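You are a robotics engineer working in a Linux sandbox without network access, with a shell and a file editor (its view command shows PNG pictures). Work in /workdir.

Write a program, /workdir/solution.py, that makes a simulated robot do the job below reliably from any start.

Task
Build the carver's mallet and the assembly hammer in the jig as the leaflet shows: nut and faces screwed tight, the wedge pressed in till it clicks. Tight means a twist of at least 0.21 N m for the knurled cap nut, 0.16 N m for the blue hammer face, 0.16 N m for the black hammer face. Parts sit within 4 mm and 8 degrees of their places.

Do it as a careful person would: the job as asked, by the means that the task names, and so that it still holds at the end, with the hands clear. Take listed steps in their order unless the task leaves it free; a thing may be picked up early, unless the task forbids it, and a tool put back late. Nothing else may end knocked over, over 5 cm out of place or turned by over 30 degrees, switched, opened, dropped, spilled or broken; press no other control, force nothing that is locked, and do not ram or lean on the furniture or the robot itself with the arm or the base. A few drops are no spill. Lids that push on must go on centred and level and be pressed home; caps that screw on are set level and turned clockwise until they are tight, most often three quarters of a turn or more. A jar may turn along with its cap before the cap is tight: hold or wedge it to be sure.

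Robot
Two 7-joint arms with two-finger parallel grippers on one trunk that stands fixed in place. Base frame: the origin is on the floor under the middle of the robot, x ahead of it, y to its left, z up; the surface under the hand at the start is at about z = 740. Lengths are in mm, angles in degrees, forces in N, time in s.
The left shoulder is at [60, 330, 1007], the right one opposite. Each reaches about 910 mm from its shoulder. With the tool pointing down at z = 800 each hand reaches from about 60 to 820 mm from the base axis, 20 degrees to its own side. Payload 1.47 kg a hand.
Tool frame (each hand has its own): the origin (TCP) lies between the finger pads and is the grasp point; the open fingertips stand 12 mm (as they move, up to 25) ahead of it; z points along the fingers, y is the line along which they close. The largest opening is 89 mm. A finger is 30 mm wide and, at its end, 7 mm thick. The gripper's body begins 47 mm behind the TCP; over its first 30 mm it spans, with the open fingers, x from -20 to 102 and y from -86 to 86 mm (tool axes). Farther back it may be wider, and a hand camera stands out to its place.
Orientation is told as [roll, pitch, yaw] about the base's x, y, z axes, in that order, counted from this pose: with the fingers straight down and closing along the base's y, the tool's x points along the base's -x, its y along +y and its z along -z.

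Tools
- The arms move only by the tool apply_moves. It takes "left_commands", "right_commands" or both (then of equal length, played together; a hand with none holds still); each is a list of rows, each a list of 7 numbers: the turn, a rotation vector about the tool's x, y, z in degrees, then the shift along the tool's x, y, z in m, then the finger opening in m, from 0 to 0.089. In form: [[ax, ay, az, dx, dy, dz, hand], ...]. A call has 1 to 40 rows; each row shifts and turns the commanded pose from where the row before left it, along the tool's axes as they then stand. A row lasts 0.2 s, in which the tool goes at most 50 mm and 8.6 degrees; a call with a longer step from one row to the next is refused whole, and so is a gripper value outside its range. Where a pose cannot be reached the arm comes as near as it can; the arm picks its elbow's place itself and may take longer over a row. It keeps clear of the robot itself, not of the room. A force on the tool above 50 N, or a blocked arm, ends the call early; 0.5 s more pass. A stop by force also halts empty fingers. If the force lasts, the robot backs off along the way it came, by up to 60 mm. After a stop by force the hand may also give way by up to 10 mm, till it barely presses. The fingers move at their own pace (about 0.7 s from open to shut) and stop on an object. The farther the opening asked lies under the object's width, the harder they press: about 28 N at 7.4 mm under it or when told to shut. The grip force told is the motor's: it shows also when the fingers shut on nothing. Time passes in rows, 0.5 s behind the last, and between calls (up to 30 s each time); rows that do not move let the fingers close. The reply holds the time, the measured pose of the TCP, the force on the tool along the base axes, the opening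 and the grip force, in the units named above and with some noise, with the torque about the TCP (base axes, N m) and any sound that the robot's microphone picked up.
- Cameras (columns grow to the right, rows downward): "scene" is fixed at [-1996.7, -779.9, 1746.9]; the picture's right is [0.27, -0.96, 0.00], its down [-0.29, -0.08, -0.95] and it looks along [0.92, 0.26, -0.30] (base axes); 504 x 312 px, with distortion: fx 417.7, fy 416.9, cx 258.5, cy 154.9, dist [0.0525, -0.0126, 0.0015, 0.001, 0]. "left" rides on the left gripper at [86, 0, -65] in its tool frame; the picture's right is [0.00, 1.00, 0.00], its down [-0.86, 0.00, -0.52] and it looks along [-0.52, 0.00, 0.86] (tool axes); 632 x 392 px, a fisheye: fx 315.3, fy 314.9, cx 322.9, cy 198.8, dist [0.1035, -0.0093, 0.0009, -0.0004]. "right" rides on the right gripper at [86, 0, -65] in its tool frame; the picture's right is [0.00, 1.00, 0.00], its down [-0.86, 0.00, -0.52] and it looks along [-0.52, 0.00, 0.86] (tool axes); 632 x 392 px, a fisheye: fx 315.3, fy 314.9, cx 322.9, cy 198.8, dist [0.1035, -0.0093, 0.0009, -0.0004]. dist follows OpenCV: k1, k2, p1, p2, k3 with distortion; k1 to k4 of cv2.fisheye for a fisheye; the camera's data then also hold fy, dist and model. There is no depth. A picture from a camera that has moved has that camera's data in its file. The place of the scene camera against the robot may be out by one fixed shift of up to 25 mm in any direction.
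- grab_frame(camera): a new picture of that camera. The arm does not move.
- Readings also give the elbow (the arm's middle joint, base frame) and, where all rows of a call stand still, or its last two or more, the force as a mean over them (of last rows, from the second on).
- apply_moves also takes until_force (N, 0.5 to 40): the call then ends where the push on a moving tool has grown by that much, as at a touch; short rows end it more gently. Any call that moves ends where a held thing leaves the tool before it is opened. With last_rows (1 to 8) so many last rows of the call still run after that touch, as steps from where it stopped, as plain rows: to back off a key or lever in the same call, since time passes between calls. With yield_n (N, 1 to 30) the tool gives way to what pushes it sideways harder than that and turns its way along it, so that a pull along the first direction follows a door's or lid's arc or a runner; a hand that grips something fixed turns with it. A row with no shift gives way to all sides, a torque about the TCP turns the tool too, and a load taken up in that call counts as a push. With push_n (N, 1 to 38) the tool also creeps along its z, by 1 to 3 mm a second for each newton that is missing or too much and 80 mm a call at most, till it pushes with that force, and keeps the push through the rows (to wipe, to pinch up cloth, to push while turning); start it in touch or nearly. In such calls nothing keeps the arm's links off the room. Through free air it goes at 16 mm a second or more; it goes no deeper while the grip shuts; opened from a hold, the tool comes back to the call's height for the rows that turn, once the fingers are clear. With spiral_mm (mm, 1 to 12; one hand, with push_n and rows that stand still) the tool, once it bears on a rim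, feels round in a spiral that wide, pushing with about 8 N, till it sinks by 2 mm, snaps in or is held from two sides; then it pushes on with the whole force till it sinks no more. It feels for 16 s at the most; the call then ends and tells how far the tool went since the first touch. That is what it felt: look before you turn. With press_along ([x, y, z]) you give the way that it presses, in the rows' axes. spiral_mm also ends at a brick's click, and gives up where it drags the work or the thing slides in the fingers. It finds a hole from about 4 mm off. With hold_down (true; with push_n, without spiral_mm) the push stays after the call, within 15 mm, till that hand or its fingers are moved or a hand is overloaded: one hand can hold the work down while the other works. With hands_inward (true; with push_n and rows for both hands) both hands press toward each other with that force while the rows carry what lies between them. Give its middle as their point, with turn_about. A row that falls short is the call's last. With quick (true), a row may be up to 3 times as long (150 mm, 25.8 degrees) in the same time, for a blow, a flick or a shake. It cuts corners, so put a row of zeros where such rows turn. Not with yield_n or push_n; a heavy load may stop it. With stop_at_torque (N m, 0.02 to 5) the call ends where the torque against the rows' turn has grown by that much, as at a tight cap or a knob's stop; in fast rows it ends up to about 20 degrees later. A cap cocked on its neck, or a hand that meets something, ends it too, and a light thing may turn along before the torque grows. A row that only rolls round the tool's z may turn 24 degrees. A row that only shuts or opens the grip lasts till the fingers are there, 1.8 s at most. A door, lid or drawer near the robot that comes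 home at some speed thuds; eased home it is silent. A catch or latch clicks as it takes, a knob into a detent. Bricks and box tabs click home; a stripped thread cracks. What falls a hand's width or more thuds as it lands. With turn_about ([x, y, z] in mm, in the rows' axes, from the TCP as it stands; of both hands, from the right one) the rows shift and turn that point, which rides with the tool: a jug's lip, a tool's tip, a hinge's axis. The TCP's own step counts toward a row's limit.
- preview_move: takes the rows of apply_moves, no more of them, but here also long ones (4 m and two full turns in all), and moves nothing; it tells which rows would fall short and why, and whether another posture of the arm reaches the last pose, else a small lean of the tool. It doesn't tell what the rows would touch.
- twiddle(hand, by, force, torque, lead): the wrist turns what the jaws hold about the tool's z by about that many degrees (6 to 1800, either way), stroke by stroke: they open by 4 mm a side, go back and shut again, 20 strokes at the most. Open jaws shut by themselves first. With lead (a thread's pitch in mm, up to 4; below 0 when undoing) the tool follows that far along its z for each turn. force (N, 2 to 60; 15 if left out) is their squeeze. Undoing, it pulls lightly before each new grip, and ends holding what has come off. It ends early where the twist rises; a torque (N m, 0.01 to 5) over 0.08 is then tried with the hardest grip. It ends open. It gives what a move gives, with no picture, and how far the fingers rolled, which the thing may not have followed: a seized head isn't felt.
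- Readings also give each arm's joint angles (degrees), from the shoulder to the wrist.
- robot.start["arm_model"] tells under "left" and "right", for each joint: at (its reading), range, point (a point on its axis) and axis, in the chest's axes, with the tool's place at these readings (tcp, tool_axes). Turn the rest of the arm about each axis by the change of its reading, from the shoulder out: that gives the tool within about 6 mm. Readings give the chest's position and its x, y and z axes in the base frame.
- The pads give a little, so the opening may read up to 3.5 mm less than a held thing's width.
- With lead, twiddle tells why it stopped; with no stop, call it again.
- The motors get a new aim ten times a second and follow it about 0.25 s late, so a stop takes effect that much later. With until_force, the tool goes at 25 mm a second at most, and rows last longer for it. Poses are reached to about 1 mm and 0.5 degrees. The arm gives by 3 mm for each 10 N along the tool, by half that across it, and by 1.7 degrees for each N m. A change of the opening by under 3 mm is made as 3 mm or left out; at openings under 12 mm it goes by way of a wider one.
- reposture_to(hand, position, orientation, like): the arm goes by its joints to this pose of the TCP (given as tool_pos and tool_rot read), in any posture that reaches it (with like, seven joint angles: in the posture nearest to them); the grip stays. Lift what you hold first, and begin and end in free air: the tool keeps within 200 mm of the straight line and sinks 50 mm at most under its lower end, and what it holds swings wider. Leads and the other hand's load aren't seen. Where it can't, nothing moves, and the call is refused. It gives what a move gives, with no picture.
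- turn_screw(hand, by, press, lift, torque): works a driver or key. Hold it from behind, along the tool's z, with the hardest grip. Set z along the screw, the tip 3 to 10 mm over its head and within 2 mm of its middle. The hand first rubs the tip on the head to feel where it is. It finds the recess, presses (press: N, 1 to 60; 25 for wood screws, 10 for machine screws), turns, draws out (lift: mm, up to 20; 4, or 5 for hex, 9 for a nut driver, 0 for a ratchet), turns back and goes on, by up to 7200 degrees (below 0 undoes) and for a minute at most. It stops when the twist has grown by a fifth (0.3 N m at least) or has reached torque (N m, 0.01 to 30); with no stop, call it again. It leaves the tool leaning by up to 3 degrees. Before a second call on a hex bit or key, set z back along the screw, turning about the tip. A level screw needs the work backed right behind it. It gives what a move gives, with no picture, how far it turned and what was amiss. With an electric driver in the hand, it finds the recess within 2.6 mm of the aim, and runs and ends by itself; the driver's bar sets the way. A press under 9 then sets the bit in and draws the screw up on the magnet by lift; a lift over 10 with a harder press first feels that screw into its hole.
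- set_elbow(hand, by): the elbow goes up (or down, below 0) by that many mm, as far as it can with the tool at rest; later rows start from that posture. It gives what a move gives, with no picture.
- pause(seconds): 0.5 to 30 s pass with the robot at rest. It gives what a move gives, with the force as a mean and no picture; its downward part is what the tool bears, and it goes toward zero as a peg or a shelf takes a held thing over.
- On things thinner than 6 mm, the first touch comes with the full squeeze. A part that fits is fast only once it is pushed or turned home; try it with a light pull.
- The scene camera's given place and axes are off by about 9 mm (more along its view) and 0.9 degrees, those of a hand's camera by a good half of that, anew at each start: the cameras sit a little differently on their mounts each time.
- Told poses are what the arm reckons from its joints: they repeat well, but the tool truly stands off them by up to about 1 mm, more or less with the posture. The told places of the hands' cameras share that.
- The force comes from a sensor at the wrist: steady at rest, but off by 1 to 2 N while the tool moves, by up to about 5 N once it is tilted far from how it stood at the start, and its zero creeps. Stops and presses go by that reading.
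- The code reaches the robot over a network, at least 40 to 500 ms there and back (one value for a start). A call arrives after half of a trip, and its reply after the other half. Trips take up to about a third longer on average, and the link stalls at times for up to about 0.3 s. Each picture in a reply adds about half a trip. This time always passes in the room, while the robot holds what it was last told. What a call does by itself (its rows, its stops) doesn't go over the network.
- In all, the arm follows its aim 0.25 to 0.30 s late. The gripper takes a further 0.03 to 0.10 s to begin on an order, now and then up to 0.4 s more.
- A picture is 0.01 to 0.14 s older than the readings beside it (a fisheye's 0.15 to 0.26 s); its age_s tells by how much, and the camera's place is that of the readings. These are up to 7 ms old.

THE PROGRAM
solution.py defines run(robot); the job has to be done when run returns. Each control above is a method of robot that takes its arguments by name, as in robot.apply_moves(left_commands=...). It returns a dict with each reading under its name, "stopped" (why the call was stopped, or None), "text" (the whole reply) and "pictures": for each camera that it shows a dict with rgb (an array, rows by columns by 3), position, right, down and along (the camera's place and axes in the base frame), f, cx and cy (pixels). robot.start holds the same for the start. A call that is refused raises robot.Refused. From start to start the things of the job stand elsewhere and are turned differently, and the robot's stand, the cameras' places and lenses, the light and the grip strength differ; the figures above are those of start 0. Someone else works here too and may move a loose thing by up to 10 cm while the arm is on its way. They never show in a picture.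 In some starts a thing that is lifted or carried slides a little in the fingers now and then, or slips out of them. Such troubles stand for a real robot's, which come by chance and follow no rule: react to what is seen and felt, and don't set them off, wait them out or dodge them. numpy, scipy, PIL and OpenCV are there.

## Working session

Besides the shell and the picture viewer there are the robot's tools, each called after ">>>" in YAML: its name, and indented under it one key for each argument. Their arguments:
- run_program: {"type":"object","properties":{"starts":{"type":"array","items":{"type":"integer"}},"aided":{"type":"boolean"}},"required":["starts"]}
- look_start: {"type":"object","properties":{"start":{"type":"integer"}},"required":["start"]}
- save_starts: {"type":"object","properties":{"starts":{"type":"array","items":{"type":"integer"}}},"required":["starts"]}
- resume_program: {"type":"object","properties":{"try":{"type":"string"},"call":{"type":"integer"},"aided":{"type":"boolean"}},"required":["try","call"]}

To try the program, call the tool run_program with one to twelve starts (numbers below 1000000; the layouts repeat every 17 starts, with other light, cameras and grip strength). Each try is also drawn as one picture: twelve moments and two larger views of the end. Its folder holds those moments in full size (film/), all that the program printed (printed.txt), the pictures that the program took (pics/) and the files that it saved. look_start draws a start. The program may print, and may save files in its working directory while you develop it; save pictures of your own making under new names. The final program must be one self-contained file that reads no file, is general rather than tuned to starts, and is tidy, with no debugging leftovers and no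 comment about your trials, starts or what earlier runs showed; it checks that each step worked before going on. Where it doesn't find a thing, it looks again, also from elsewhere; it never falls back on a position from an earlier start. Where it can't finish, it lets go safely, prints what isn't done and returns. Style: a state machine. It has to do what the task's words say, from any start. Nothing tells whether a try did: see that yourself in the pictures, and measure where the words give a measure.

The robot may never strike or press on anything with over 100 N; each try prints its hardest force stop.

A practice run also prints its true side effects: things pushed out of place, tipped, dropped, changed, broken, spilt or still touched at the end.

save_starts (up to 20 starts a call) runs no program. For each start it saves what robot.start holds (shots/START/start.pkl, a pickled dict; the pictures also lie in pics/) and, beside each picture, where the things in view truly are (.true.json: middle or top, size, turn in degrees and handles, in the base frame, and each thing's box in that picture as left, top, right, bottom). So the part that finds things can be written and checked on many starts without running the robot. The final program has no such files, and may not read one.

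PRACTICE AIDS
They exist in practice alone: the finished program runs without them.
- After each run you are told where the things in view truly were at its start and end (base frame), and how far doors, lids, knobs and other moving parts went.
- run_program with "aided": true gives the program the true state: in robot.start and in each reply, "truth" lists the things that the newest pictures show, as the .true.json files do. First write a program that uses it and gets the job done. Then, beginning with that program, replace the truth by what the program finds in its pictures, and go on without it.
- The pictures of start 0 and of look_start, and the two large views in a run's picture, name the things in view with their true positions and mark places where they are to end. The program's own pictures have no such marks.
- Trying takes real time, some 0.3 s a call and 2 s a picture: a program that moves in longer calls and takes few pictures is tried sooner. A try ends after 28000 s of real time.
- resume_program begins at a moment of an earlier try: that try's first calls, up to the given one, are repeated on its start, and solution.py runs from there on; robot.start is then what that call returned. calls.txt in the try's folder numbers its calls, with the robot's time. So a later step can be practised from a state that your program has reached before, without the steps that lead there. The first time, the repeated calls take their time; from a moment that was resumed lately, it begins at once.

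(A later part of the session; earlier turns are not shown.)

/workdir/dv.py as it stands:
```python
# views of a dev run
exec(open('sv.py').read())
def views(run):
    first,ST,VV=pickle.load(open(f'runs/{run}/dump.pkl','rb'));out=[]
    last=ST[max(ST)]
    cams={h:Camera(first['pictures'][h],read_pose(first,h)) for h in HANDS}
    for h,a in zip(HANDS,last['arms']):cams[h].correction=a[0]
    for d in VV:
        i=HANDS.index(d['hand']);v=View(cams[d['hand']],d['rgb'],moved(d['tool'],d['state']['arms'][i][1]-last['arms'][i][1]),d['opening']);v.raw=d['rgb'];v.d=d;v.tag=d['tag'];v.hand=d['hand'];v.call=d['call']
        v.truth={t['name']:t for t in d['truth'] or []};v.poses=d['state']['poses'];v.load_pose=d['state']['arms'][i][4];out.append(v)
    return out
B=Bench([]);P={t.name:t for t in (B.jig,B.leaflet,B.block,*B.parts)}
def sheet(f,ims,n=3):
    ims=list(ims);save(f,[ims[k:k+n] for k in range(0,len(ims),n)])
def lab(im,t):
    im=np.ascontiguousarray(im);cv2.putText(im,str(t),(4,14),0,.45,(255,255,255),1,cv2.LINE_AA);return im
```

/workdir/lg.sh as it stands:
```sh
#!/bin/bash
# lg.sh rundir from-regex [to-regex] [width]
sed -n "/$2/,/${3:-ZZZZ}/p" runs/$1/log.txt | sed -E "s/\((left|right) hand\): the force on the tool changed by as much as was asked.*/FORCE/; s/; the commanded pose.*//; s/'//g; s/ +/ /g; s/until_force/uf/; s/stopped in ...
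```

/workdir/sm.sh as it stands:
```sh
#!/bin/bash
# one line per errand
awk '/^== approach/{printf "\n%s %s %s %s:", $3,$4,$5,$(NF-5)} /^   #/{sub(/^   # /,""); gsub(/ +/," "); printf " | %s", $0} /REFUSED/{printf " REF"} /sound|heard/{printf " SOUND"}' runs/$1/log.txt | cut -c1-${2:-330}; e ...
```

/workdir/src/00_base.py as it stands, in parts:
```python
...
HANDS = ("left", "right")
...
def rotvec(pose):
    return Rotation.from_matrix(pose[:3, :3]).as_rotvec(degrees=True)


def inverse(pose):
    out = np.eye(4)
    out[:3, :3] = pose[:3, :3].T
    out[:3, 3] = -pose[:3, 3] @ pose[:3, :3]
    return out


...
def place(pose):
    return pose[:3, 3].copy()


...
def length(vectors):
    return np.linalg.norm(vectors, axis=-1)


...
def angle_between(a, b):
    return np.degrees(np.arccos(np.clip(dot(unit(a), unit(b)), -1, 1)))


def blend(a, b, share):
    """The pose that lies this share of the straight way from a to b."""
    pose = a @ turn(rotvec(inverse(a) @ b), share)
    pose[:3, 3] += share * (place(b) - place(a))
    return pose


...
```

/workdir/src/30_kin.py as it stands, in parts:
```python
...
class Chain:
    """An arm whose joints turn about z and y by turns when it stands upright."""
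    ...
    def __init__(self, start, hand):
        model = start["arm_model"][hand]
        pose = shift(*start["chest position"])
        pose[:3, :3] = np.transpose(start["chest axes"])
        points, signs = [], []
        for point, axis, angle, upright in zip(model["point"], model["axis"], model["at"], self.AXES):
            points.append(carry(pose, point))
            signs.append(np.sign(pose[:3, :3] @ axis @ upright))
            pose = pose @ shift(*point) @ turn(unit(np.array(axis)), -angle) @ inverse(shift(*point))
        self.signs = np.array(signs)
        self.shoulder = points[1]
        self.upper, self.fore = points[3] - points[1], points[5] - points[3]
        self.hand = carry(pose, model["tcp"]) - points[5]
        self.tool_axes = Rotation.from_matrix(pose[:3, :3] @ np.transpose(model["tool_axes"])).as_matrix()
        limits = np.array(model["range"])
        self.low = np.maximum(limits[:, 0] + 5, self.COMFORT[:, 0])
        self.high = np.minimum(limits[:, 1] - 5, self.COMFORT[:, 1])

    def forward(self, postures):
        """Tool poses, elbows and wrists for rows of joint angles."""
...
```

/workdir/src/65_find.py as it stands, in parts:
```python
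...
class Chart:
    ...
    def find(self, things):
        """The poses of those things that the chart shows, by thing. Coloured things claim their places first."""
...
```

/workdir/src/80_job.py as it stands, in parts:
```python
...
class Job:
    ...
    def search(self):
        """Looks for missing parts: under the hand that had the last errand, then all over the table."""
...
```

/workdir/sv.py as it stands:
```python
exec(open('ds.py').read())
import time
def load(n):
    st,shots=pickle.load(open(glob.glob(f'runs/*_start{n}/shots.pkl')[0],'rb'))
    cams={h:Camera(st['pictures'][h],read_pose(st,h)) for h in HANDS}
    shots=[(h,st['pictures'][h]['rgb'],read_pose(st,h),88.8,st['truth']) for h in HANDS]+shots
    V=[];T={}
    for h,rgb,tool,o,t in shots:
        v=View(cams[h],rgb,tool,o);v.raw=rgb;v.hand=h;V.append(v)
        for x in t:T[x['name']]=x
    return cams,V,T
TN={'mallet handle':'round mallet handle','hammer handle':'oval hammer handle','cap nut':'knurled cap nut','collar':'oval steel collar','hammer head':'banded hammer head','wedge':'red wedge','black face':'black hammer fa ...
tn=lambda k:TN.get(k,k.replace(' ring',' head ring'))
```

```bash
cd /workdir && ./sm.sh 019_start4 600 | tail -12; grep -n -B12 -A3 "passed its limit" runs/019_start4/log.txt | cut -c1-170 | head -40; echo; grep -B14 -A8 "passed its limit" runs/019_start7/log.txt | cut -c1-170 | head -60
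```

```text
black ring left 45: | seen [-0.46 0.11 0. ] 0.914 | in hand [-0.5 0.24 0.49] [-0.02 -0.71 -0.02] 0.828 | left to go [1.38 0.11 1.45] | look 
orange ring left 45: | seen [-0.06 0.28 0. ] 0.85 REF REF | in hand [0.4 0.48 0.31] [ 0.02 0.62 -0. ] 0.815 | left to go [ 1.56 -0.03 1.33] | look 
brass disc left 45: | seen [-0.35 0.03 0. ] 0.768 REF REF | in hand [ 2.25 0.48 -0.89] [-0.09 1.4 -0.1 ] 0.731 | left to go [ 0.71 -0.08 1.16] | look 
cap nut left 0: | seen [ 0.44 -0.34 0. ] 0.822 | in hand [-0.15 0.2 0.3 ] [-0.05 2.69 0. ] 0.756 | look  | left to go [ 0.06 -0.09 11.92] | left to go [-0.55 -0.54 8.71] | twists [0.05 0.03 0.06 0.03 0.06 0.05 0.05 0.05 0.05] 0.02 0.02 turned 587.459 | twists [ 0.04 -0. 0.03 0.04 0.03 -0. 0.04 0.04 0.04] 0.01 -0.001 turned 1465.298 | twists [0.04 0.02 0.02 0.04 0.01 0.04 0.03 0.03 0.04] 0.0 -0.0 turned 1510.578 | twists [0.22 0.23 0.14 0.18 0.25 0.16 0.18 0.27 0.14] -0.011 -0.0 turned 2337.819 | look  | look 
collar right tilt 45: | seen [ 0.35 -0.43 0. ] 0.775 | in hand [ 0.55 0.09 -0.8 ] [-0.17 0.02 0.16] 0.687 | left to go [1.28 0.53 1.2 ] | look 
hammer head right 0: | seen [-0.23 0.1 0. ] 0.766 | in hand [-0.13 0.03 -0.28] [-0.07 0.05 -0.15] 0.7 | left to go [1.21 0.5 1. ] | look 
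wedge right tilt 90: | seen [0.27 0.96 0. ] 0.843 | in hand [-0.88 -0.04 0.9 ] [ 0.03 -0.24 -0.05] 0.899 | left to go [-0.09 -0.16 10.4 ] | look  | touch [ 0.01 -0.16 2.07] SOUND | pressed [2.71 1.74 0.27]
black face right 0: | seen [ 0.65 -0.42 0. ] 0.926 | in hand [-0.84 0. 0.27] [ 0.08 0.28 -0. ] 0.848
black face left 0: | seen [ 0.11 -1.04 0. ] 0.904 REF REF | SETBACK the left arm was stopped on its way: stopped (left hand): the force on the tool passed its limit at 57 N (the readings are from after the stop); the commanded pose is now the measured one | in hand [-0.34 0.28 0.42] [-0.05 0.57 -0.01] 0.869
black face left 0: | seen [-0.01 -0.25 0. ] 0.943 | in hand [-0.41 0.29 0.03] [-0.21 0.69 0.01] 0.891 | lean [ 0.49 -0.21 0.64] [ 0.13 0.14 -0.08] 0.693 | look  | left to go [0.4 1.63 4.36] | twists [0.09 0.1 0.08 0.06 0.09 0.09 0.1 0.09 0.1 ] 0.071 0.07 turned 198.114 | twists [0.09 0.09 0.1 0.1 0.1 0.1 0.1 0.11 0.1 ] 0.07 0.059 turned 245.026 | twists [0.1 0.1 0.09 0.08 0.09 0.1 0.07 0.1 0.11] 0.071 0.07 turned 386.036 | twists [0.09 0.1 0.11 0.09 0.09 0.1 0.11 0.06 0.07] 0.051 0.059 turned 526.849 | twists [0.1 0.09 0.1 0.09 0.08 0.07 0.1 0.1 0.1 ] 0.062 0.071 turned 668.461 | twists [0.11 
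blue face right 0: | seen [ 0.7 -0.56 0. ] 0.837 | in hand [-0.61 0.01 0.18] [ 0.06 0.09 -0. ] 0.84 | lean [1.21 8.22 1.18] [-2.23 0.32 -0.08] 0.636 | look  | left to go [2.15 0.02 1.2 ] | SETBACK the thread of the blue face has not caught | SETBACK the right arm was stopped on its way: stopped (right hand): the held thing left the tool; the commanded pose is now the measured one | SETBACK the blue face is not in sight | SETBACK the blue face is not in sight | SETBACK the blue face is not in sight | SETBACK the blue face is not in sight | SETBACK the blue face is not in sight

653-456 pic left view 61
654-   # seen [ 0.11 -1.04  0.  ] 0.904
655-== take black face left tilt 0 after call 456 cpu 30
656-457 793.6 apply l 13 {'until_force': 6} [400.2, 58.5, 766.6] F [-0.2, 0.0, 0.5] M [-0.02, -0.02, 0.01] o 68.0 0.1 q [ 36  15   2 136  -1  29  -6]
657-458 794.7 apply l 1  [400.3, 58.5, 766.6] F [0.2, 0.3, 0.5] M [-0.01, -0.02, 0.0] o 45.6 23.9 
658-459 796.1 apply l 4  [400.2, 58.5, 822.6] F [-0.1, -0.1, -0.2] M [-0.01, -0.02, 0.0] o 45.6 24.5 q [ 35   7   3 135   0  38  -6]
659-== bring black face left tilt 0 after call 459 cpu 30
660-460 798.5 repos l   [329.4, 520.2, 1100.0] F [0.1, 0.2, -0.2] M [-0.05, 0.01, 0.0] o 45.6 24.1 q [-34 -28  -1 122  -1  87   0]
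661-460 reposture_to REFUSED it found no way there; nothing moved [ -16.   44.   27.   97. -100.  -73.   27.]
662-461 800.9 repos l   [722.6, 439.3, 1112.4] F [-0.5, -0.8, -0.7] M [0.04, -0.04, 0.12] o 45.6 24.2 q [-22   8   9 110 -48   7  13]
663-461 reposture_to REFUSED it found no way there; nothing moved [ -16.   44.   27.   97. -100.  -73.   27.]
664-462 803.4 repos l   [715.5, 174.1, 1068.1] F [-0.8, -0.3, 0.1] M [0.04, 0.07, 0.04] o 45.6 24.2 q [-21  26  20 104 -74 -34  20]
665:463 806.7 repos l   [653.6, 98.5, 999.8] F [9.5, -0.7, -0.8] M [0.09, -0.01, 0.29] o 45.6 23.8 q [ -60   86   89  121    7    6 -111] stops so far: 1, the hardest at 
666:   # SETBACK the left arm was stopped on its way: stopped (left hand): the force on the tool passed its limit at 57 N (the readings are from after the stop); the comm
667-== recover black face left tilt 0 after call 463 cpu 30
668-== bring black face left tilt 0 after call 463 cpu 30
669-464 809.4 repos l   [630.4, 153.0, 1092.8] F [-1.1, 0.0, 0.4] M [0.09, 0.12, 0.06] o 45.6 24.2 q [ -71   77   98  124    9   13 -101] stops so far: 1, the hardest at 

401 677.0 pause l   [521.8, 19.6, 1060.4] F [0.2, -0.3, -0.2] M [0.04, 0.01, 0.02] o 41.2 0.1 
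402 pic left view 48
   # look 
403 678.2 apply r 1  [528.0, 7.1, 832.3] F [1.0, 0.3, -1.0] M [0.13, 0.18, 0.12] o 52.0 0.0 
404 679.6 apply r 4  [551.8, -34.4, 860.2] F [0.7, 0.5, -0.9] M [0.09, 0.15, 0.09] o 52.0 0.0 q [ 7 42  5 88 53 82 48]
405 680.6 pause r   [551.7, -34.2, 859.9] F [0.7, 0.5, -0.9] M [0.1, 0.16, 0.09] o 52.0 0.1 
406 pic right view 49
   # look 
== choose  after call 406 cpu 27
== approach collar left tilt 45 after call 406 cpu 27
407 684.1 repos r   [330.7, -519.2, 1100.1] F [-0.1, -0.3, -0.4] M [0.04, 0.01, 0.0] o 52.0 0.1 q [-33 -28  -1 122  -1  86   1]
407 reposture_to REFUSED it found no way there; nothing moved [ 88.  53.  -5.  68. -41.  76. 121.]
408 685.9 repos l   [450.2, -135.7, 946.3] F [10.8, 9.0, 16.8] M [-0.34, 0.99, -0.04] o 41.2 0.2 q [ 57  34   1  74 -20  80  77]
408 reposture_to REFUSED it found no way there; nothing moved [ 88.  53.  -5.  68. -41.  76. 121.]
409 687.0 repos l   [454.1, -140.6, 947.4] F [4.6, 0.7, 1.6] M [-0.01, 0.32, 0.04] o 41.2 0.1 q [ 58  35   0  73 -22  80  79] stops so far: 1, the hardest at 56 N stopped
   # SETBACK the left arm was stopped on its way: stopped (left hand): the force on the tool passed its limit at 56 N (the readings are from after the stop); the commande
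== recover collar left tilt 45 after call 409 cpu 28
== choose  after call 409 cpu 28
== approach collar left tilt 45 after call 409 cpu 28
409 reposture_to REFUSED it found no way there; nothing moved [ 88.  53.  -5.  68. -41.  76. 121.]
410 688.6 repos l   [458.5, -147.1, 949.2] F [3.2, 1.9, 1.4] M [-0.12, 0.17, -0.06] o 41.2 0.1 q [ 60  36  -1  72 -24  79  83] stops so far: 2, the hardest at 56 N stoppe
   # SETBACK the left arm was stopped on its way: stopped (left hand): the force on the tool passed its limit at 55 N (the readings are from after the stop); the commande
== recover collar left tilt 45 after call 410 cpu 28
== choose  after call 410 cpu 28
== approach collar left tilt 45 after call 410 cpu 28
410 reposture_to REFUSED it found no way there; nothing moved [ 88.  53.  -5.  68. -41.  76. 121.]
411 690.0 repos l   [462.1, -156.2, 950.4] F [3.7, 2.5, 1.5] M [0.03, 0.2, -0.11] o 42.8 0.5 q [ 62  37  -2  71 -27  78  87] stops so far: 3, the hardest at 63 N stopped 
   # SETBACK the left arm was stopped on its way: stopped (left hand): the force on the tool passed its limit at 63 N (the readings are from after the stop); the commande
== recover collar left tilt 45 after call 411 cpu 28
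== choose  after call 411 cpu 28
== approach collar left tilt 45 after call 411 cpu 29
411 reposture_to REFUSED it found no way there; nothing moved [ 88.  53.  -5.  68. -41.  76. 121.]
412 691.5 repos l   [466.3, -163.1, 952.6] F [5.7, 2.1, 2.6] M [0.01, 0.35, -0.18] o 50.4 0.5 q [ 64  38  -3  70 -30  79  89] stops so far: 4, the hardest at 63 N stopped
   # SETBACK the left arm was stopped on its way: stopped (left hand): the force on the tool passed its limit at 56 N (the readings are from after the stop); the commande
== recover collar left tilt 45 after call 412 cpu 29
== choose  after call 412 cpu 29
== approach collar left tilt 45 after call 412 cpu 29
412 reposture_to REFUSED it found no way there; nothing moved [ 88.  53.  -5.  68. -41.  76. 121.]
413 693.0 repos l   [468.8, -168.6, 956.0] F [6.2, 1.9, 1.7] M [-0.11, 0.38, -0.17] o 52.4 0.0 q [ 65  39  -4  69 -32  78  91] stops so far: 5, the hardest at 63 N stoppe
   # SETBACK the left arm was stopped on its way: stopped (left hand): the force on the tool passed its limit at 55 N (the readings are from after the stop); the commande
== recover collar left tilt 45 after call 413 cpu 29
== choose  after call 413 cpu 29
== approach collar left tilt 45 after call 413 cpu 29
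413 reposture_to REFUSED it found no way there; nothing moved [ 88.  53.  -5.  68. -41.  76. 121.]
414 694.4 repos l   [470.3, -175.3, 959.1] F [5.0, 2.2, 3.4] M [0.03, 0.36, -0.16] o 55.2 0.5 q [ 66  39  -5  70 -34  77  92] stops so far: 6, the hardest at 72 N stopped
   # SETBACK the left arm was stopped on its way: stopped (left hand): the force on the tool passed its limit at 72 N (the readings are from after the stop); the commande
== recover collar left tilt 45 after call 414 cpu 29
== choose  after call 414 cpu 29
== approach collar left tilt 45 after call 414 cpu 30
414 reposture_to REFUSED it found no way there; nothing moved [ 88.  53.  -5.  68. -41.  76. 121.]
415 696.1 repos l   [375.3, -238.7, 892.1] F [0.6, -0.6, 0.7] M [0.07, 0.08, 0.12] o 58.0 0.0 q [ 77  46  -5  69 -38  77 107] stops so far: 6, the hardest at 72 N
415 reposture_to REFUSED it found no way there; nothing moved [ 88.  53.  -5.  68. -41.  76. 121.]
   # SETBACK reposture_to was refused: it found no way there; nothing moved
== recover collar left tilt 45 after call 415 cpu 30
```

```bash
cd /workdir && sed -n '669,725p' runs/019_start4/log.txt | sed -E "s/stops so far: 1, the hardest at 57 N//; s/\((left|right) hand\): the force on the tool changed by as much as was asked.*/FORCE/; s/; the commanded pose.*//; s/'//g; s/ +/ /g; s/until_force/uf/; s/stopped in row/STOP/" | cut -c1-190; grep twists runs/019_start4/log.txt | tail -8
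```

```text
464 809.4 repos l [630.4, 153.0, 1092.8] F [-1.1, 0.0, 0.4] M [0.09, 0.12, 0.06] o 45.6 24.2 q [ -71 77 98 124 9 13 -101] 
465 811.3 repos l [448.7, -108.4, 1101.2] F [-0.4, 0.4, 0.2] M [-0.05, -0.05, -0.02] o 45.6 24.2 q [-18 39 82 83 -12 74 -43] 
466 814.0 repos l [400.3, 60.0, 822.4] F [0.0, -0.1, -0.1] M [0.0, 0.0, 0.0] o 45.6 23.9 q [ 36 7 3 135 -1 38 -6] 
467 815.0 pause l [400.3, 59.7, 822.2] F [-0.1, 0.0, -0.1] M [-0.01, -0.01, 0.0] o 45.6 24.3 
468 pic left view 62
 # in hand [-0.34 0.28 0.42] [-0.05 0.57 -0.01] 0.869
== put_down black face left tilt 0 after call 468 cpu 30
469 818.6 apply l 13 {uf: 3} [400.2, 59.5, 766.7] F [-0.1, 0.1, 0.9] M [-0.03, 0.01, 0.01] o 45.6 24.3 q [ 36 15 3 136 -2 29 -5] STOP 13 FORCE
470 819.8 apply l 1 [400.2, 59.5, 766.7] F [-0.1, 0.0, 0.4] M [-0.01, -0.02, 0.01] o 67.6 0.0 
471 821.2 apply l 4 [400.2, 59.4, 822.9] F [-0.2, 0.2, 0.3] M [-0.04, -0.03, 0.01] o 67.6 0.1 q [ 35 7 3 135 -1 38 -6] 
== choose after call 471 cpu 31
== approach black face left tilt 0 after call 471 cpu 31
472 822.8 pause l [400.3, 59.4, 822.7] F [-0.2, 0.1, 0.3] M [-0.03, -0.03, 0.0] o 67.6 0.1 
473 pic left view 63
 # seen [-0.01 -0.25 0. ] 0.943
== take black face left tilt 0 after call 473 cpu 31
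474 826.1 apply l 13 {uf: 6} [399.2, 59.8, 766.9] F [-0.4, 0.0, 0.4] M [-0.03, -0.06, 0.0] o 67.6 0.2 q [ 35 15 3 137 -2 29 -5] 
475 827.1 apply l 1 [399.3, 59.8, 767.0] F [0.0, 0.3, 0.7] M [-0.04, -0.08, 0.01] o 45.6 25.0 
476 828.5 apply l 4 [399.2, 59.7, 822.7] F [-0.2, 0.1, -0.4] M [-0.04, -0.02, 0.0] o 45.6 25.1 q [ 35 7 4 135 -1 38 -6] 
== bring black face left tilt 0 after call 476 cpu 31
477 830.8 repos l [329.8, 519.9, 1100.5] F [0.0, 0.3, 0.0] M [-0.04, 0.02, 0.0] o 45.6 25.0 q [-34 -28 -1 122 0 87 0] 
478 835.5 repos l [524.8, 42.1, 1045.8] F [-0.9, 0.1, 0.5] M [0.09, 0.07, 0.02] o 45.6 24.9 q [ -64 78 94 128 21 26 -116] 
479 837.4 repos l [524.9, 42.6, 966.6] F [-0.9, 0.0, 0.4] M [0.07, 0.07, 0.01] o 45.6 24.9 q [ -63 88 85 129 9 25 -116] 
480 838.4 pause l [524.8, 42.5, 966.6] F [-0.8, 0.2, 0.4] M [0.07, 0.06, 0.0] o 45.6 25.5 
481 pic left view 64
 # in hand [-0.41 0.29 0.03] [-0.21 0.69 0.01] 0.891
== steady black face left tilt 0 after call 481 cpu 31
482 841.7 repos r [525.1, -69.3, 1026.6] F [0.2, -0.1, 0.1] M [0.02, 0.02, -0.02] o 67.6 0.1 q [ 23 11 7 94 -1 76 120] 
483 842.7 apply r 1 [525.2, -69.5, 1026.3] F [0.1, 0.0, 0.1] M [0.0, 0.01, -0.02] o 74.8 0.1 
484 pic right view 65
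 # lean [ 0.49 -0.21 0.64] [ 0.13 0.14 -0.08] 0.693
485 846.1 apply r 12 {uf: 6} [525.4, -70.9, 973.1] F [0.2, 0.1, 0.1] M [-0.02, 0.03, -0.01] o 74.8 0.1 q [ 22 12 7 102 -1 67 120] 
486 847.3 apply r 1 [525.3, -70.9, 973.3] F [-0.1, 0.2, 0.6] M [-0.02, 0.03, -0.01] o 50.0 23.3 
487 848.2 apply r 1 {uf: 8} [524.5, -70.0, 973.2] F [0.3, 0.1, 2.0] M [0.05, -0.03, -0.02] o 50.0 23.5 
488 849.2 pause r [524.4, -70.1, 973.2] F [0.4, 0.0, 2.6] M [0.08, -0.02, -0.02] o 50.0 23.6 
489 pic right view 66
 # look 
== insert black face left tilt 0 after call 489 cpu 32
490 850.3 apply l 2 [523.4, 17.7, 965.0] F [-0.8, 0.2, 0.3] M [0.07, 0.07, 0.0] o 45.6 25.0 
491 851.9 apply l 5 {uf: 8, yield_n: 2} [525.8, 5.2, 966.0] F [-1.0, 0.9, 1.7] M [0.06, 0.08, 0.02] o 45.6 25.3 q [ -57 90 86 128 8 20 -116] STOP 5 FORCE
 # left to go [0.4 1.63 4.36]
== screw black face left tilt 0 after call 491 cpu 32
492 856.1 apply l 19 [526.2, 2.7, 967.5] F [-2.4, -0.6, -0.5] M [-0.08, 0.09, -0.14] o 45.6 25.3 q [ -57 118 90 124 -51 31 -176] left hand out of reach, approached as far as the arm can: row
493 857.0 apply l 1 [526.3, 2.6, 967.3] F [-2.5, -0.5, -0.1] M [0.01, 0.03, -0.12] o 45.6 25.1 
494 858.5 apply l 3 {uf: 4} [525.6, 4.1, 967.5] F [-2.2, 0.3, -0.3] M [0.05, 0.07, -0.06] o 45.6 24.8 STOP 3 FORCE
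495 859.5 apply l 1 [526.7, 4.4, 967.5] F [-0.9, 0.1, 1.1] M [0.11, 0.05, 0.02] o 55.6 0.0 
496 863.1 apply l 15 [525.6, 2.8, 965.8] F [-0.8, 0.2, 1.0] M [0.1, 0.06, 0.01] o 55.6 0.1 q [ -57 97 86 127 -10 20 -102] 
497 864.1 apply l 1 [525.7, 2.9, 965.8] F [-0.3, 0.4, 1.3] M [0.12, 0.07, 0.01] o 46.1 24.5 
498 868.6 apply l 19 {stop_at_torque: 0.16} [526.0, 2.6, 968.4] F [-0.1, 0.2, 0.6] M [0.05, 0.06, 0.0] o 46.1 25.0 q [ -57 118 90 124 -52 31 -175] left hand out of reach, approached as far a
499 869.6 apply l 1 [525.9, 2.6, 968.4] F [-0.7, -0.1, 0.8] M [0.08, 0.05, -0.01] o 55.6 0.1 
500 873.4 apply l 16 [525.6, 3.2, 965.3] F [-0.9, 0.0, 0.9] M [0.08, 0.07, 0.01] o 55.6 0.0 q [ -57 97 86 127 -11 20 -102] 
501 874.4 apply l 1 [525.6, 3.3, 965.4] F [-0.8, 0.1, 0.9] M [0.08, 0.07, 0.01] o 45.6 25.2 
502 875.2 apply l 1 [526.0, 3.3, 965.6] F [-1.6, -0.2, 0.9] M [0.04, 0.09, -0.04] o 45.6 25.2 
503 876.0 apply l 1 [525.7, 3.5, 965.8] F [-1.3, 0.0, -1.0] M [0.27, 0.1, -0.06] o 45.6 25.9 
504 876.9 apply l 1 [525.8, 3.5, 966.3] F [-1.1, 0.0, -2.2] M [0.24, 0.08, -0.09] o 45.6 25.5 
505 877.7 apply l 1 [526.1, 3.3, 966.1] F [-2.1, -0.3, -1.5] M [0.26, 0.06, -0.24] o 45.6 25.3 
506 878.5 apply l 1 [526.0, 3.4, 966.6] F [-1.8, -0.1, -2.1] M [0.24, 0.09, -0.23] o 45.6 25.4 
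   # twists [0.1  0.09 0.1  0.09 0.08 0.07 0.1  0.1  0.1 ] 0.062 0.071 turned 668.461
   # twists [0.11 0.1  0.08 0.09 0.1  0.08 0.1  0.1  0.1 ] 0.061 0.08 turned 809.772
   # twists [0.11 0.08 0.1  0.1  0.09 0.09 0.1  0.09 0.09] 0.06 0.059 turned 870.085
   # twists [0.09 0.09 0.06 0.08 0.09 0.1  0.08 0.09 0.07] 0.071 0.069 turned 1010.898
   # twists [0.09 0.08 0.09 0.08 0.07 0.07 0.06 0.09 0.07] 0.071 0.06 turned 1107.511
   # twists [0.09 0.08 0.09 0.1  0.09 0.09 0.09 0.07 0.05] 0.051 0.049 turned 1248.724
   # twists [0.09 0.09 0.08 0.08 0.1  0.09 0.06 0.12 0.14] 0.051 0.06 turned 1389.541
   # twists [0.35] 0.051 0.06 turned 1531.057
```

```bash
cd /workdir && sed -i 's#sed -E "s/#sed -E "s/stops so far: [0-9]+, the hardest at [0-9]+ N//; s/#' lg.sh && ./lg.sh 019_start4 '== bring blue' '== search' 190
```

```text
== bring blue face right tilt 0 after call 716 cpu 33
717 1153.0 repos r [524.6, -182.0, 1045.0] F [-0.5, 2.9, -2.5] M [0.23, 0.02, -0.12] o 46.1 25.0 q [-12 14 -2 120 81 100 -75] 
718 1154.0 repos r [524.9, -182.2, 965.1] F [-0.2, 2.7, -2.1] M [0.18, 0.02, -0.07] o 46.1 24.4 q [-12 24 -1 120 80 98 -84] 
719 1155.1 pause r [524.7, -182.1, 965.4] F [-0.4, 2.9, -2.2] M [0.19, 0.02, -0.1] o 46.1 24.8 
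720 pic right view 70
 # in hand [-0.61 0.01 0.18] [ 0.06 0.09 -0. ] 0.84
== steady blue face right tilt 0 after call 720 cpu 33
721 1158.5 repos l [524.5, -70.1, 1087.5] F [0.0, -0.2, -0.1] M [0.0, -0.02, 0.0] o 55.6 0.0 q [ 42 33 -1 51 1 96 130] 
722 1159.7 repos l [524.1, -70.1, 1027.2] F [-0.2, 0.0, 0.3] M [-0.02, -0.04, 0.0] o 55.6 0.1 q [ 42 29 -1 67 1 84 130] 
723 1160.7 apply l 1 [524.2, -70.1, 1027.2] F [-0.1, 0.1, 0.2] M [-0.03, -0.03, 0.01] o 74.8 0.1 
724 pic left view 71
 # lean [1.21 8.22 1.18] [-2.23 0.32 -0.08] 0.636
725 1164.3 apply l 13 {uf: 6} [525.8, -62.5, 973.4] F [-0.2, 0.1, 0.5] M [-0.04, -0.04, 0.01] o 74.8 0.2 q [ 40 27 -1 81 3 72 128] 
726 1165.5 apply l 1 [525.8, -62.6, 973.7] F [0.0, -0.1, 1.1] M [-0.02, 0.02, 0.0] o 50.0 23.7 
727 1166.5 apply l 2 {uf: 8} [524.6, -69.9, 973.3] F [-0.2, -0.5, 2.4] M [-0.12, -0.03, -0.01] o 50.0 22.8 
728 1167.7 pause l [524.6, -69.7, 973.3] F [-0.2, -0.5, 2.8] M [-0.16, -0.03, 0.0] o 50.0 23.3 
729 pic left view 72
 # look 
== insert blue face right tilt 0 after call 729 cpu 34
730 1168.8 apply r 2 [524.7, -157.7, 966.2] F [-0.5, 2.8, -2.3] M [0.19, 0.02, -0.11] o 46.1 24.4 
731 1170.5 apply r 5 {uf: 8, yield_n: 2} [526.3, -142.2, 966.7] F [-0.3, 2.1, -1.5] M [0.2, 0.01, -0.11] o 46.1 24.9 q [ -9 22 1 122 84 94 -84] STOP 5 FORCE
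 # left to go [2.15 0.02 1.2 ]
== screw blue face right tilt 0 after call 731 cpu 34
732 1177.3 apply r 31 [525.9, -141.3, 965.9] F [-2.6, 0.6, -2.5] M [0.2, -0.01, -0.04] o 46.1 25.1 q [ -8 23 0 121 84 95 111] 
733 1178.5 apply r 3 {uf: 4} [525.4, -142.8, 965.9] F [-3.5, 3.9, -3.3] M [0.14, -0.01, -0.11] o 46.1 24.0 
 # SETBACK the thread of the blue face has not caught
== recover blue face right tilt 0 after call 733 cpu 34
734 1179.5 apply l 1 [525.3, -67.2, 973.7] F [0.0, 0.1, 0.3] M [-0.04, -0.03, -0.01] o 60.1 0.0 
735 1180.9 apply l 4 [525.5, -66.8, 1027.0] F [0.0, 0.0, -0.1] M [-0.03, 0.0, -0.01] o 60.1 0.1 q [ 41 29 -2 68 1 83 130] 
736 1182.2 apply r 3 [521.2, -164.4, 963.9] F [-1.2, 26.2, -10.3] M [0.22, -0.01, -0.01] o 45.6 25.3 
737 1184.1 repos l [524.3, -67.5, 1087.4] F [-0.2, 0.2, 0.3] M [-0.04, -0.05, -0.01] o 60.1 0.0 q [ 41 32 -2 52 1 95 130] 
738 1188.3 repos l [330.5, 520.0, 1100.7] F [-0.3, 0.0, 0.2] M [-0.03, -0.06, 0.0] o 60.1 0.1 q [-34 -28 -1 122 0 87 1] 
== bring blue face right tilt 0 after call 738 cpu 34
739 1189.7 repos r [488.2, -192.6, 933.8] F [-0.3, 2.7, -2.0] M [0.18, 0.05, -0.05] o 33.6 0.0 q [-10 22 -4 120 68 97 110] stopped (right hand): the held thing left the tool
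 # SETBACK the right arm was stopped on its way: stopped (right hand): the held thing left the tool
== recover blue face right tilt 0 after call 739 cpu 34
== choose after call 739 cpu 34
== search blue face right tilt 0 after call 739 cpu 34
```

```bash
cd /workdir
cat > t2.py <<'E'
import re,glob,numpy as np
np.set_printoptions(precision=2,suppress=True,linewidth=200)
rows=[]
for f in sorted(glob.glob('runs/01[279]*/log.txt')):
    q={};t0=None;ref=None;R=[]
    for l in open(f):
        if 'REFUSED' in l: ref=np.array(re.search(r'\[(.*)\]',l)[1].split(),float);R.append(('ref',ref));continue
        m=re.match(r'(\d+) ([\d.]+) (\w+) (\w) ',l)
        if not m:
            if l.startswith('==') or ' pic ' in l: t0=None
            continue
        k=re.search(r' q \[(.*?)\]',l);h=m[4];t=float(m[2])
        if k:
            n=np.array(k[1].split(),float)
            if m[3]=='repos' and h in q: rows.append((f[5:-8],int(m[1]),h,q[h],n,None if t0 is None else t-t0,[r[1] for r in R]))
            q[h]=n
        R=[];t0=t
D=np.array([(abs(r[4]-r[3]).max(),r[5]) for r in rows if r[5] and not r[6]]);p=np.polyfit(*D.T,1);print(len(rows),p,np.percentile(D[:,1]-np.polyval(p,D[:,0]),[1,10,50,90,99]))
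for r in rows:
    if r[5] and r[5]-np.polyval(p,abs(r[4]-r[3]).max())>0.9: print('slow',r[:3],r[3],r[4],round(r[5],1),round(np.polyval(p,abs(r[4]-r[3]).max()),1),len(r[6]))
import pickle;pickle.dump(rows,open('hops.pkl','wb'))
Q=np.array([r[4] for r in rows]);print(Q.min(0),Q.max(0))
print(Q[np.argsort(Q[:,5])[:12]])
E
python3 t2.py | cut -c1-200 | head -60
```

```text
1032 [0.02 1.06] [-0.34 -0.27 -0.12  0.6   0.91]
slow ('012_start3', 217, 'l') [ 44.   6.   4. 116.  74. -26. -45.] [ 32.   8.   4. 114.  49.  -6. -37.] 2.5 1.5 1
slow ('012_start3', 308, 'r') [ 23.  -3.  46.  81.   1.  21. -14.] [ 60.  57. -16.  44. -35. 101. -30.] 3.8 2.6 0
slow ('017_start12', 102, 'l') [  4.  36.   7.  71.  43.  61. -83.] [ 30.  18.   0. 102.   0.  15.   1.] 3.6 2.7 0
slow ('017_start3', 233, 'r') [  6.   6.   9.  88. -32.  88. -42.] [ 23.  14.   3.  80. -39.  88. -54.] 2.4 1.4 2
slow ('017_start3', 271, 'r') [  4.   6.  10.  88. -32.  88. -42.] [ 23.  14.   3.  80. -39.  88. -54.] 2.5 1.4 2
slow ('019_start4', 423, 'r') [-48. -74.  68. 149. -18. -20.  80.] [ 14.  26.  44. 136.  52. -90. -30.] 4.1 3.2 0
slow ('019_start4', 478, 'l') [-34. -28.  -1. 122.   0.  87.   0.] [ -64.   78.   94.  128.   21.   26. -116.] 4.7 3.3 0
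slow ('019_start4', 808, 'r') [-34. -28.  -1. 122.   0.  86.   0.] [ -3.  -4. -12. 131. 153. -48. -94.] 5.1 4.0 0
slow ('019_start4', 872, 'r') [-33. -28.  -1. 122.  -1.  87.   0.] [ -9.  -3.  -7. 131. 154. -48. -95.] 5.5 4.1 0
[ -74.  -74.  -39.   34. -154.  -90. -164.] [ 81.  88. 108. 153. 154. 126. 163.]
[[  14.   26.   44.  136.   52.  -90.  -30.]
 [  14.   25.   45.  136.   52.  -89.  -30.]
 [ -29.  -13.   80.  126.  150.  -76.  -58.]
 [  33.   -8.   41.  140.   82.  -75.  -44.]
 [  52.   -2.   19.  126.  134.  -74.  -58.]
 [  37.   -2.   35.  126.  135.  -73.  -58.]
 [  43.   -2.   28.  126.  135.  -73.  -58.]
 [  81.   18.   16.  124.  130.  -70.  -37.]
 [  81.   18.   15.  124.  130.  -70.  -37.]
 [ -15.   19.  -17.  122. -128.  -69.   40.]
 [   7.   22.   -4.  116. -129.  -66.   46.]
 [  67.    2.    5.  120.  129.  -66.  -68.]]
```

```bash
cd /workdir && ./lg.sh 019_start4 '== approach wedge' '== approach black' 150; cat > t3.py <<'E'
exec(open('dv.py').read())
import re
def jac(ch,q):
    t=ch.forward(q+1e-3*np.eye(8,7,-1))[0]
    return np.array([np.r_[(place(x)-place(t[0]))/300,np.radians(rotvec(x@inverse(t[0])))] for x in t[1:]]).T/np.radians(1e-3)
for r in ('019_start4','019_start7','019_start3','017_start12'):
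    first,ST,VV=pickle.load(open(f'runs/{r}/dump.pkl','rb'));del VV
    ch={h:Chain(first,h) for h in HANDS}
    if r=='019_start4':print(first['arm_model']['left']['range'])
    L=open(f'runs/{r}/log.txt').read()
    for c,s in ST.items():
        if s['state'] in('approach','bring'):
            p,h,_,f,b,ts=s['errand'];q=(f if s['state']=='approach' else b)['posture']
            seg=L[L.index(f'after call {c} ',L.index('== '+s['state'],L.index(f'after call {c} ')-80)):];seg=seg[:seg.find(' pic ')]
            got=re.findall(r'repos %s .* q \[(.*?)\]'%h[0],seg)
            if got:
                g=np.array(got[-1].split(),float)
                if abs(g-q).max()>6:print(r,c,p,h,q.round(),g,np.linalg.svd(jac(ch[h],q))[1][-1].round(3))
E
python3 t3.py
```

```text
== approach wedge right tilt 90 after call 413 cpu 27
414 718.5 repos r [525.4, -68.7, 1087.2] F [0.1, 0.0, 0.1] M [-0.01, 0.02, -0.03] o 60.1 0.0 q [ 22 11 9 83 -2 85 -60]
415 720.6 repos r [732.8, -108.6, 821.1] F [0.2, -0.1, 0.2] M [0.01, 0.03, -0.02] o 60.1 0.0 q [ 6 65 30 45 -28 75 2]
416 721.6 apply r 1 [733.0, -108.9, 821.6] F [0.1, 0.0, 0.1] M [-0.01, 0.02, -0.02] o 54.0 0.0 
417 pic right view 56
 # seen [0.27 0.96 0. ] 0.843
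== take wedge right tilt 90 after call 417 cpu 27
418 725.0 apply r 13 {uf: 6} [733.7, -108.8, 765.9] F [0.1, 0.1, 0.1] M [-0.03, 0.01, -0.02] o 54.0 0.0 q [ 6 69 28 47 -28 69 3]
419 726.2 apply r 1 [733.6, -108.8, 767.3] F [0.2, 0.1, 0.2] M [-0.02, 0.02, -0.02] o 32.1 24.9 
420 727.6 apply r 4 [733.9, -108.2, 821.4] F [0.0, 0.0, -0.1] M [-0.01, 0.0, -0.02] o 32.1 24.7 q [ 7 65 28 44 -26 75 2]
== bring wedge right tilt 90 after call 420 cpu 27
421 730.4 repos r [329.6, -520.0, 1099.3] F [0.0, 0.0, -0.1] M [0.0, 0.01, -0.02] o 32.1 24.7 q [-33 -28 -1 122 -1 87 0]
422 733.4 repos r [506.0, -69.8, 1134.5] F [0.5, 0.9, 2.0] M [-0.01, 0.35, -0.15] o 32.1 24.5 q [-48 -74 68 149 -18 -20 80]
423 737.5 repos r [505.2, -70.1, 1053.8] F [0.6, 0.8, 2.0] M [-0.01, 0.35, -0.14] o 32.1 24.5 q [ 14 26 44 136 52 -90 -30]
424 738.5 pause r [505.3, -70.0, 1054.1] F [0.6, 0.9, 1.9] M [-0.01, 0.34, -0.15] o 32.1 24.1 
425 pic right view 57
 # in hand [-0.88 -0.04 0.9 ] [ 0.03 -0.24 -0.05] 0.899
== insert wedge right tilt 90 after call 425 cpu 27
426 739.5 apply r 1 [505.0, -69.7, 1030.6] F [0.8, 1.0, 1.9] M [-0.01, 0.33, -0.16] o 32.1 25.2 
427 740.9 apply r 4 {uf: 8, yield_n: 2} [505.0, -70.3, 1013.7] F [0.6, 0.8, 2.1] M [-0.02, 0.37, -0.15] o 32.1 24.9 q [ 18 32 38 137 49 -94 -25]
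 # left to go [-0.09 -0.16 10.4 ]
== let_go wedge right tilt 90 after call 427 cpu 27
428 741.9 apply r 1 [505.0, -70.3, 1013.7] F [0.7, 0.8, 2.1] M [-0.02, 0.36, -0.14] o 42.0 0.0 
429 743.1 apply r 3 [449.9, -71.0, 1014.4] F [0.7, 0.8, 2.1] M [-0.01, 0.36, -0.14] o 42.0 0.1 
430 744.1 pause r [450.2, -70.9, 1014.2] F [0.7, 0.8, 2.0] M [-0.01, 0.34, -0.14] o 42.0 0.1 
431 pic right view 58
 # look 
== press wedge right tilt 90 after call 431 cpu 27
432 745.8 repos r [389.5, -70.5, 1174.6] F [0.6, 0.9, 2.1] M [0.0, 0.35, -0.16] o 42.0 0.1 q [ 33 -8 41 140 82 -75 -44]
433 749.6 repos r [524.3, -70.6, 1076.0] F [-0.1, 0.1, 0.0] M [-0.01, -0.01, -0.03] o 42.0 0.1 q [24 11 5 86 -1 84 30]
434 750.9 apply r 1 [525.0, -70.0, 1076.3] F [0.0, -0.1, 0.0] M [0.0, 0.0, -0.03] o 0.0 22.7 
435 754.0 apply r 12 {uf: 3} [524.7, -70.1, 1028.3] F [0.2, 0.1, 0.8] M [-0.01, 0.0, -0.02] o 0.0 22.5 q [24 11 6 94 -1 76 30] STOP 12 FORCE
 # touch [ 0.01 -0.16 2.07]
436 758.8 apply r 21 {uf: 32} [527.4, -68.2, 1026.5] F [-0.8, -0.3, 26.3] M [-0.03, 0.22, -0.03] o 0.0 23.0 q [24 10 6 95 -1 74 30] heard: snap
 # pressed [2.71 1.74 0.27]
437 760.2 apply r 4 [525.3, -69.1, 1056.3] F [0.1, 0.1, 0.1] M [-0.02, 0.02, -0.03] o 0.0 22.8 q [24 11 6 89 -1 80 30]
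== choose after call 437 cpu 27
== approach black face right tilt 0 after call 437 cpu 29
[[-175.0, 175.0], [-116.0, 118.0], [-175.0, 175.0], [-3.0, 181.0], [-175.0, 175.0], [-95.0, 178.0], [-175.0, 175.0]]
019_start4 119 brown ring left [ 47.   1. -22. 123.  18.  12. -20.] [ 56.   2. -30. 122.  19.  12. -21.] 0.148
019_start4 138 cream ring left [ 47.   1. -21. 123.  18.  12. -21.] [ 39.   1. -13. 123.  17.  11. -20.] 0.148
019_start4 171 yellow ring left [ 18.   3.   5. 118.  43.  22. -57.] [ 12.   2.  11. 118.  43.  22. -56.] 0.23
019_start4 225 brass disc left [ 34.   1.  -9. 123.  17.  11. -20.] [ 41.   1. -15. 123.  19.  11. -21.] 0.152
019_start4 420 wedge right [ 94.  23. -41. 141.  60. -66. -10.] [ 14.  26.  44. 136.  52. -90. -30.] 0.318
019_start4 459 black face left [ -15.   54.   25.   97. -101.  -73.   18.] [ 36.   7.   3. 135.  -1.  38.  -6.] 0.3
019_start4 476 black face left [ -15.   54.   25.   97. -101.  -73.   18.] [ -63.   88.   85.  129.    9.   25. -116.] 0.3
019_start4 738 blue face right [ -7.  -4.  -3. 148.  -0.  35.   5.] [ 44. -12.  -3. 146. -57.  48. 114.] 0.377
```

```bash
cd /workdir && cat > t4.py <<'E'
exec(open('dv.py').read())
rows=pickle.load(open('hops.pkl','rb'))
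first,ST,VV=pickle.load(open('runs/019_start12/dump.pkl','rb'));del VV
ch={h[0]:Chain(first,h) for h in HANDS}
def feat(h,a,b):
    s=np.linspace(0,1,21);Q=a+s[:,None]*(b-a);T,E,W=ch[h].forward(Q);p=T[:,:3,3]
    d=p[-1]-p[0];u=np.clip((p-p[0])@d/(d@d+1e-6),0,1)
    dev=length(p-p[0]-u[:,None]*d).max();dev2=length(p-p[0]-s[:,None]*d).max()
    sink=min(p[0,2],p[-1,2])-p[:,2].min()
    rot=max(length(rotvec(inverse(blend(T[0],T[-1],k))@t)) for k,t in zip(s,T))
    tilt=angle_between(T[:,:3,2],-Z)
    return np.array([length(d),dev,dev2,sink,rot,tilt.max()-max(tilt[0],tilt[-1]),abs(b-a).max()])
ok=[];bad=[]
for run,c,h,a,b,t,R in rows:
    if run in('017_start3','019_start7') and c>230: continue
    for r in R: bad.append((feat(h,a,r),run,c,a,r))
    ok.append((feat(h,a,b),run,c,a,b))
F=np.array([o[0] for o in ok]);print(len(ok),len(bad));print(np.percentile(F,[50,90,99,100],axis=0).round())
for f,run,c,a,r in sorted(bad,key=lambda x:x[0][1])[:40]: print(f.round(),run,c,a,r)
E
python3 t4.py | cut -c1-200
```

```text
971 97
[[207.  18.  20.   0.   3.   0.  47.]
 [494. 137. 145.   2.  42.   1. 143.]
 [683. 306. 320.  61. 180.  42. 192.]
 [958. 436. 436. 304. 180.  81. 308.]]
[75.  9. 11.  0.  3.  1. 39.] 012_start3 289 [ 16.   6. -15. 123. -92. -18. -33.] [ 38.  -1. -21. 124. -71.   8. -72.]
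[174.  11.  18.   0.   2.   0.  41.] 012_start7 93 [-16.  -6.  58. 116. 123. -34. -72.] [ -6.   2.  39. 106.  98.   7. -86.]
[151.  11.  12.   0.   2.   0.  31.] 012_start4 95 [ 19.  24.   5. 122.  91. -18. -43.] [ 14.  22.   3. 110.  77.  13. -61.]
[160.  13.  14.   0.   2.   0.  33.] 019_start4 100 [ 17.  24.   7. 122.  91. -20. -43.] [ 13.  22.   5. 110.  76.  13. -61.]
[163.  13.  14.   0.   2.   0.  32.] 017_start4 99 [ 17.  24.   7. 122.  93. -19. -45.] [ 12.  22.   6. 110.  76.  13. -61.]
[124.  13.  14.   0.   1.   0.  35.] 017_start4 79 [ 12.  -7.  -2. 127.  44.  23.  67.] [ 37.   3.  -4. 129.  64.  -9. 102.]
[119.  14.  15.   0.   1.   0.  34.] 012_start4 75 [  8.  -7.   2. 126.  43.  22.  68.] [ 33.   3.  -1. 129.  64. -10. 102.]
[128.  14.  15.   0.   1.   0.  34.] 019_start4 80 [  8.  -7.   2. 126.  43.  23.  68.] [ 37.   3.  -4. 129.  64.  -9. 102.]
[195.  22.  22.   8. 179.   0. 224.] 019_start3 55 [  -3.   33.   20.   82.    2.  100. -158.] [ 1. 49.  7. 66. 49. 82. 66.]
[159.  22.  24.   0.   4.   0.  35.] 019_start7 91 [ 31.  10.   3. 137.  97. -19. -13.] [ 10.  -3.   1. 132.  64.  16.  -8.]
[192.  22.  22.   6. 179.   0. 224.] 017_start3 55 [  -3.   32.   20.   83.    2.   99. -158.] [ 0. 49.  7. 66. 49. 82. 66.]
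[163.  23.  23.   0.   3.   0.  35.] 017_start7 92 [ 33.  10.   2. 138.  94. -19. -10.] [ 10.  -3.   1. 132.  64.  16.  -8.]
[100.  23.  42.   0.   8.   0.  68.] 019_start7 223 [ 56.   3.   1. 132.  55. -25. -14.] [ 33. -10.   0. 136. -13.  10.  15.]
[191.  23.  23.   6. 179.   0. 224.] 012_start3 55 [  -2.   32.   20.   83.    2.   99. -158.] [ 0. 49.  7. 66. 49. 82. 66.]
[109.  24.  42.   0.   8.   0.  68.] 017_start7 223 [ 56.   3.   2. 132.  55. -25. -14.] [ 33. -10.   0. 136. -13.  10.  15.]
[255.  28.  32.   1.   8.   0.  75.] 012_start3 287 [ -15.   19.  -17.  122. -128.  -69.   40.] [ 20.   6. -20. 123. -90. -18. -35.]
[159.  29.  30.   0.   5.   0.  49.] 019_start7 185 [  6.  10.   1. 132. -61. -22.  20.] [ 31. -10.   3. 136. -12.  10.  14.]
[160.  30.  31.   0.   5.   0.  51.] 017_start7 185 [  5.  10.   2. 131. -63. -21.  22.] [ 31. -10.   3. 136. -12.  10.  14.]
[258.  30.  31.   0.   6.   1.  44.] 019_start7 203 [ -5.   1.   6. 138. -54. -10.  28.] [ 35. -22.  -0. 139. -10.  18.  13.]
[155.  31.  40.   0.   7.   0.  56.] 019_start4 228 [ 51.   2.   2. 120.  73. -25. -48.] [ 34.   1.  -9. 123.  17.  11. -20.]
[154.  31.  42.   0.   7.   0.  56.] 017_start4 242 [ 51.   2.   2. 120.  73. -26. -47.] [ 34.   1.  -9. 123.  17.  12. -20.]
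[265.  32.  33.   0.   6.   2.  45.] 017_start7 203 [ -5.   1.   5. 138. -55. -10.  28.] [ 35. -22.  -0. 139. -10.  18.  13.]
[130.  35.  42.   0.   7.   0.  55.] 017_start3 211 [ 53.   6.  -6. 116.  74. -25. -45.] [ 21.  10.   2. 112.  19.  14. -23.]
[134.  35.  42.   0.   7.   0.  54.] 012_start3 217 [ 44.   6.   4. 116.  74. -26. -45.] [ 24.  10.  -1. 112.  20.  14. -24.]
[129.  36.  43.   0.   7.   0.  55.] 019_start3 211 [ 52.   6.  -5. 116.  74. -26. -46.] [ 22.  10.   1. 112.  19.  14. -23.]
[141.  37.  37.   0.   6.   1.  52.] 012_start4 117 [ 52.   9.  -1. 131.  70. -24. -24.] [ 43.   1. -18. 123.  18.  12. -20.]
[141.  38.  38.   0.   6.   1.  53.] 019_start4 122 [ 53.   9.  -2. 131.  71. -24. -25.] [ 47.   1. -22. 123.  18.  12. -20.]
[163.  39.  41.   0.   2.   0.  72.] 012_start12 77 [-12. -10.  13. 132.  32.  25.  72.] [ 17.   8.  22. 142.  63. -37. 144.]
[130.  39.  39.   0.   6.   2.  56.] 017_start4 121 [ 54.   9.  -3. 130.  74. -24. -27.] [ 48.   1. -22. 123.  18.  12. -20.]
[136.  42.  42.   0.   9.   3.  77.] 012_start3 289 [ 16.   6. -15. 123. -92. -18. -33.] [  56.   -8.  -22.  125.  -52.   33. -110.]
[166.  47.  51.   0.   9.   1.  73.] 012_start4 204 [ -7.  14.   4. 129. -58. -24.   1.] [  8.   2.  17. 123.  15.  11. -18.]
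[217.  47.  48.   0.  10.   2.  65.] 017_start4 222 [  6.   6.  -7. 132. -60. -12.   9.] [ 36. -11. -12. 122.   5.  25. -10.]
[182.  48.  51.   0.   9.   1.  75.] 019_start4 209 [  6.  14.  -9. 129. -57. -23.  -1.] [ 37.   2. -11. 123.  18.  11. -20.]
[320.  49.  51.  11.   8.   0.  65.] 012_start4 94 [ 21.  26.  10. 134. 106. -52. -26.] [ 14.  22.   3. 110.  77.  13. -61.]
[322.  50.  52.  11.   8.   0.  64.] 019_start4 99 [ 24.  26.   7. 134. 106. -51. -26.] [ 13.  22.   5. 110.  76.  13. -61.]
[331.  51.  53.  11.   8.   0.  64.] 017_start4 98 [ 22.  26.   8. 134. 107. -51. -26.] [ 12.  22.   6. 110.  76.  13. -61.]
[52. 51. 53.  0. 10.  0. 75.] 012_start4 223 [ 22.  11.  -8. 119. -57. -27.  14.] [ 41.   1. -15. 123.  18.  12. -20.]
[421.  53.  64.   0.  10.   0.  83.] 012_start7 92 [-29. -13.  80. 126. 150. -76. -58.] [ -6.   2.  39. 106.  98.   7. -86.]
[211.  54.  54.   0.   6.   0.  69.] 017_start4 79 [ 12.  -7.  -2. 127.  44.  23.  67.] [ 61.  14.  -6. 132.  86. -41. 136.]
[221.  55.  55.   0.   6.   0.  68.] 012_start4 75 [  8.  -7.   2. 126.  43.  22.  68.] [ 56.  14.  -1. 132.  85. -42. 136.]
```

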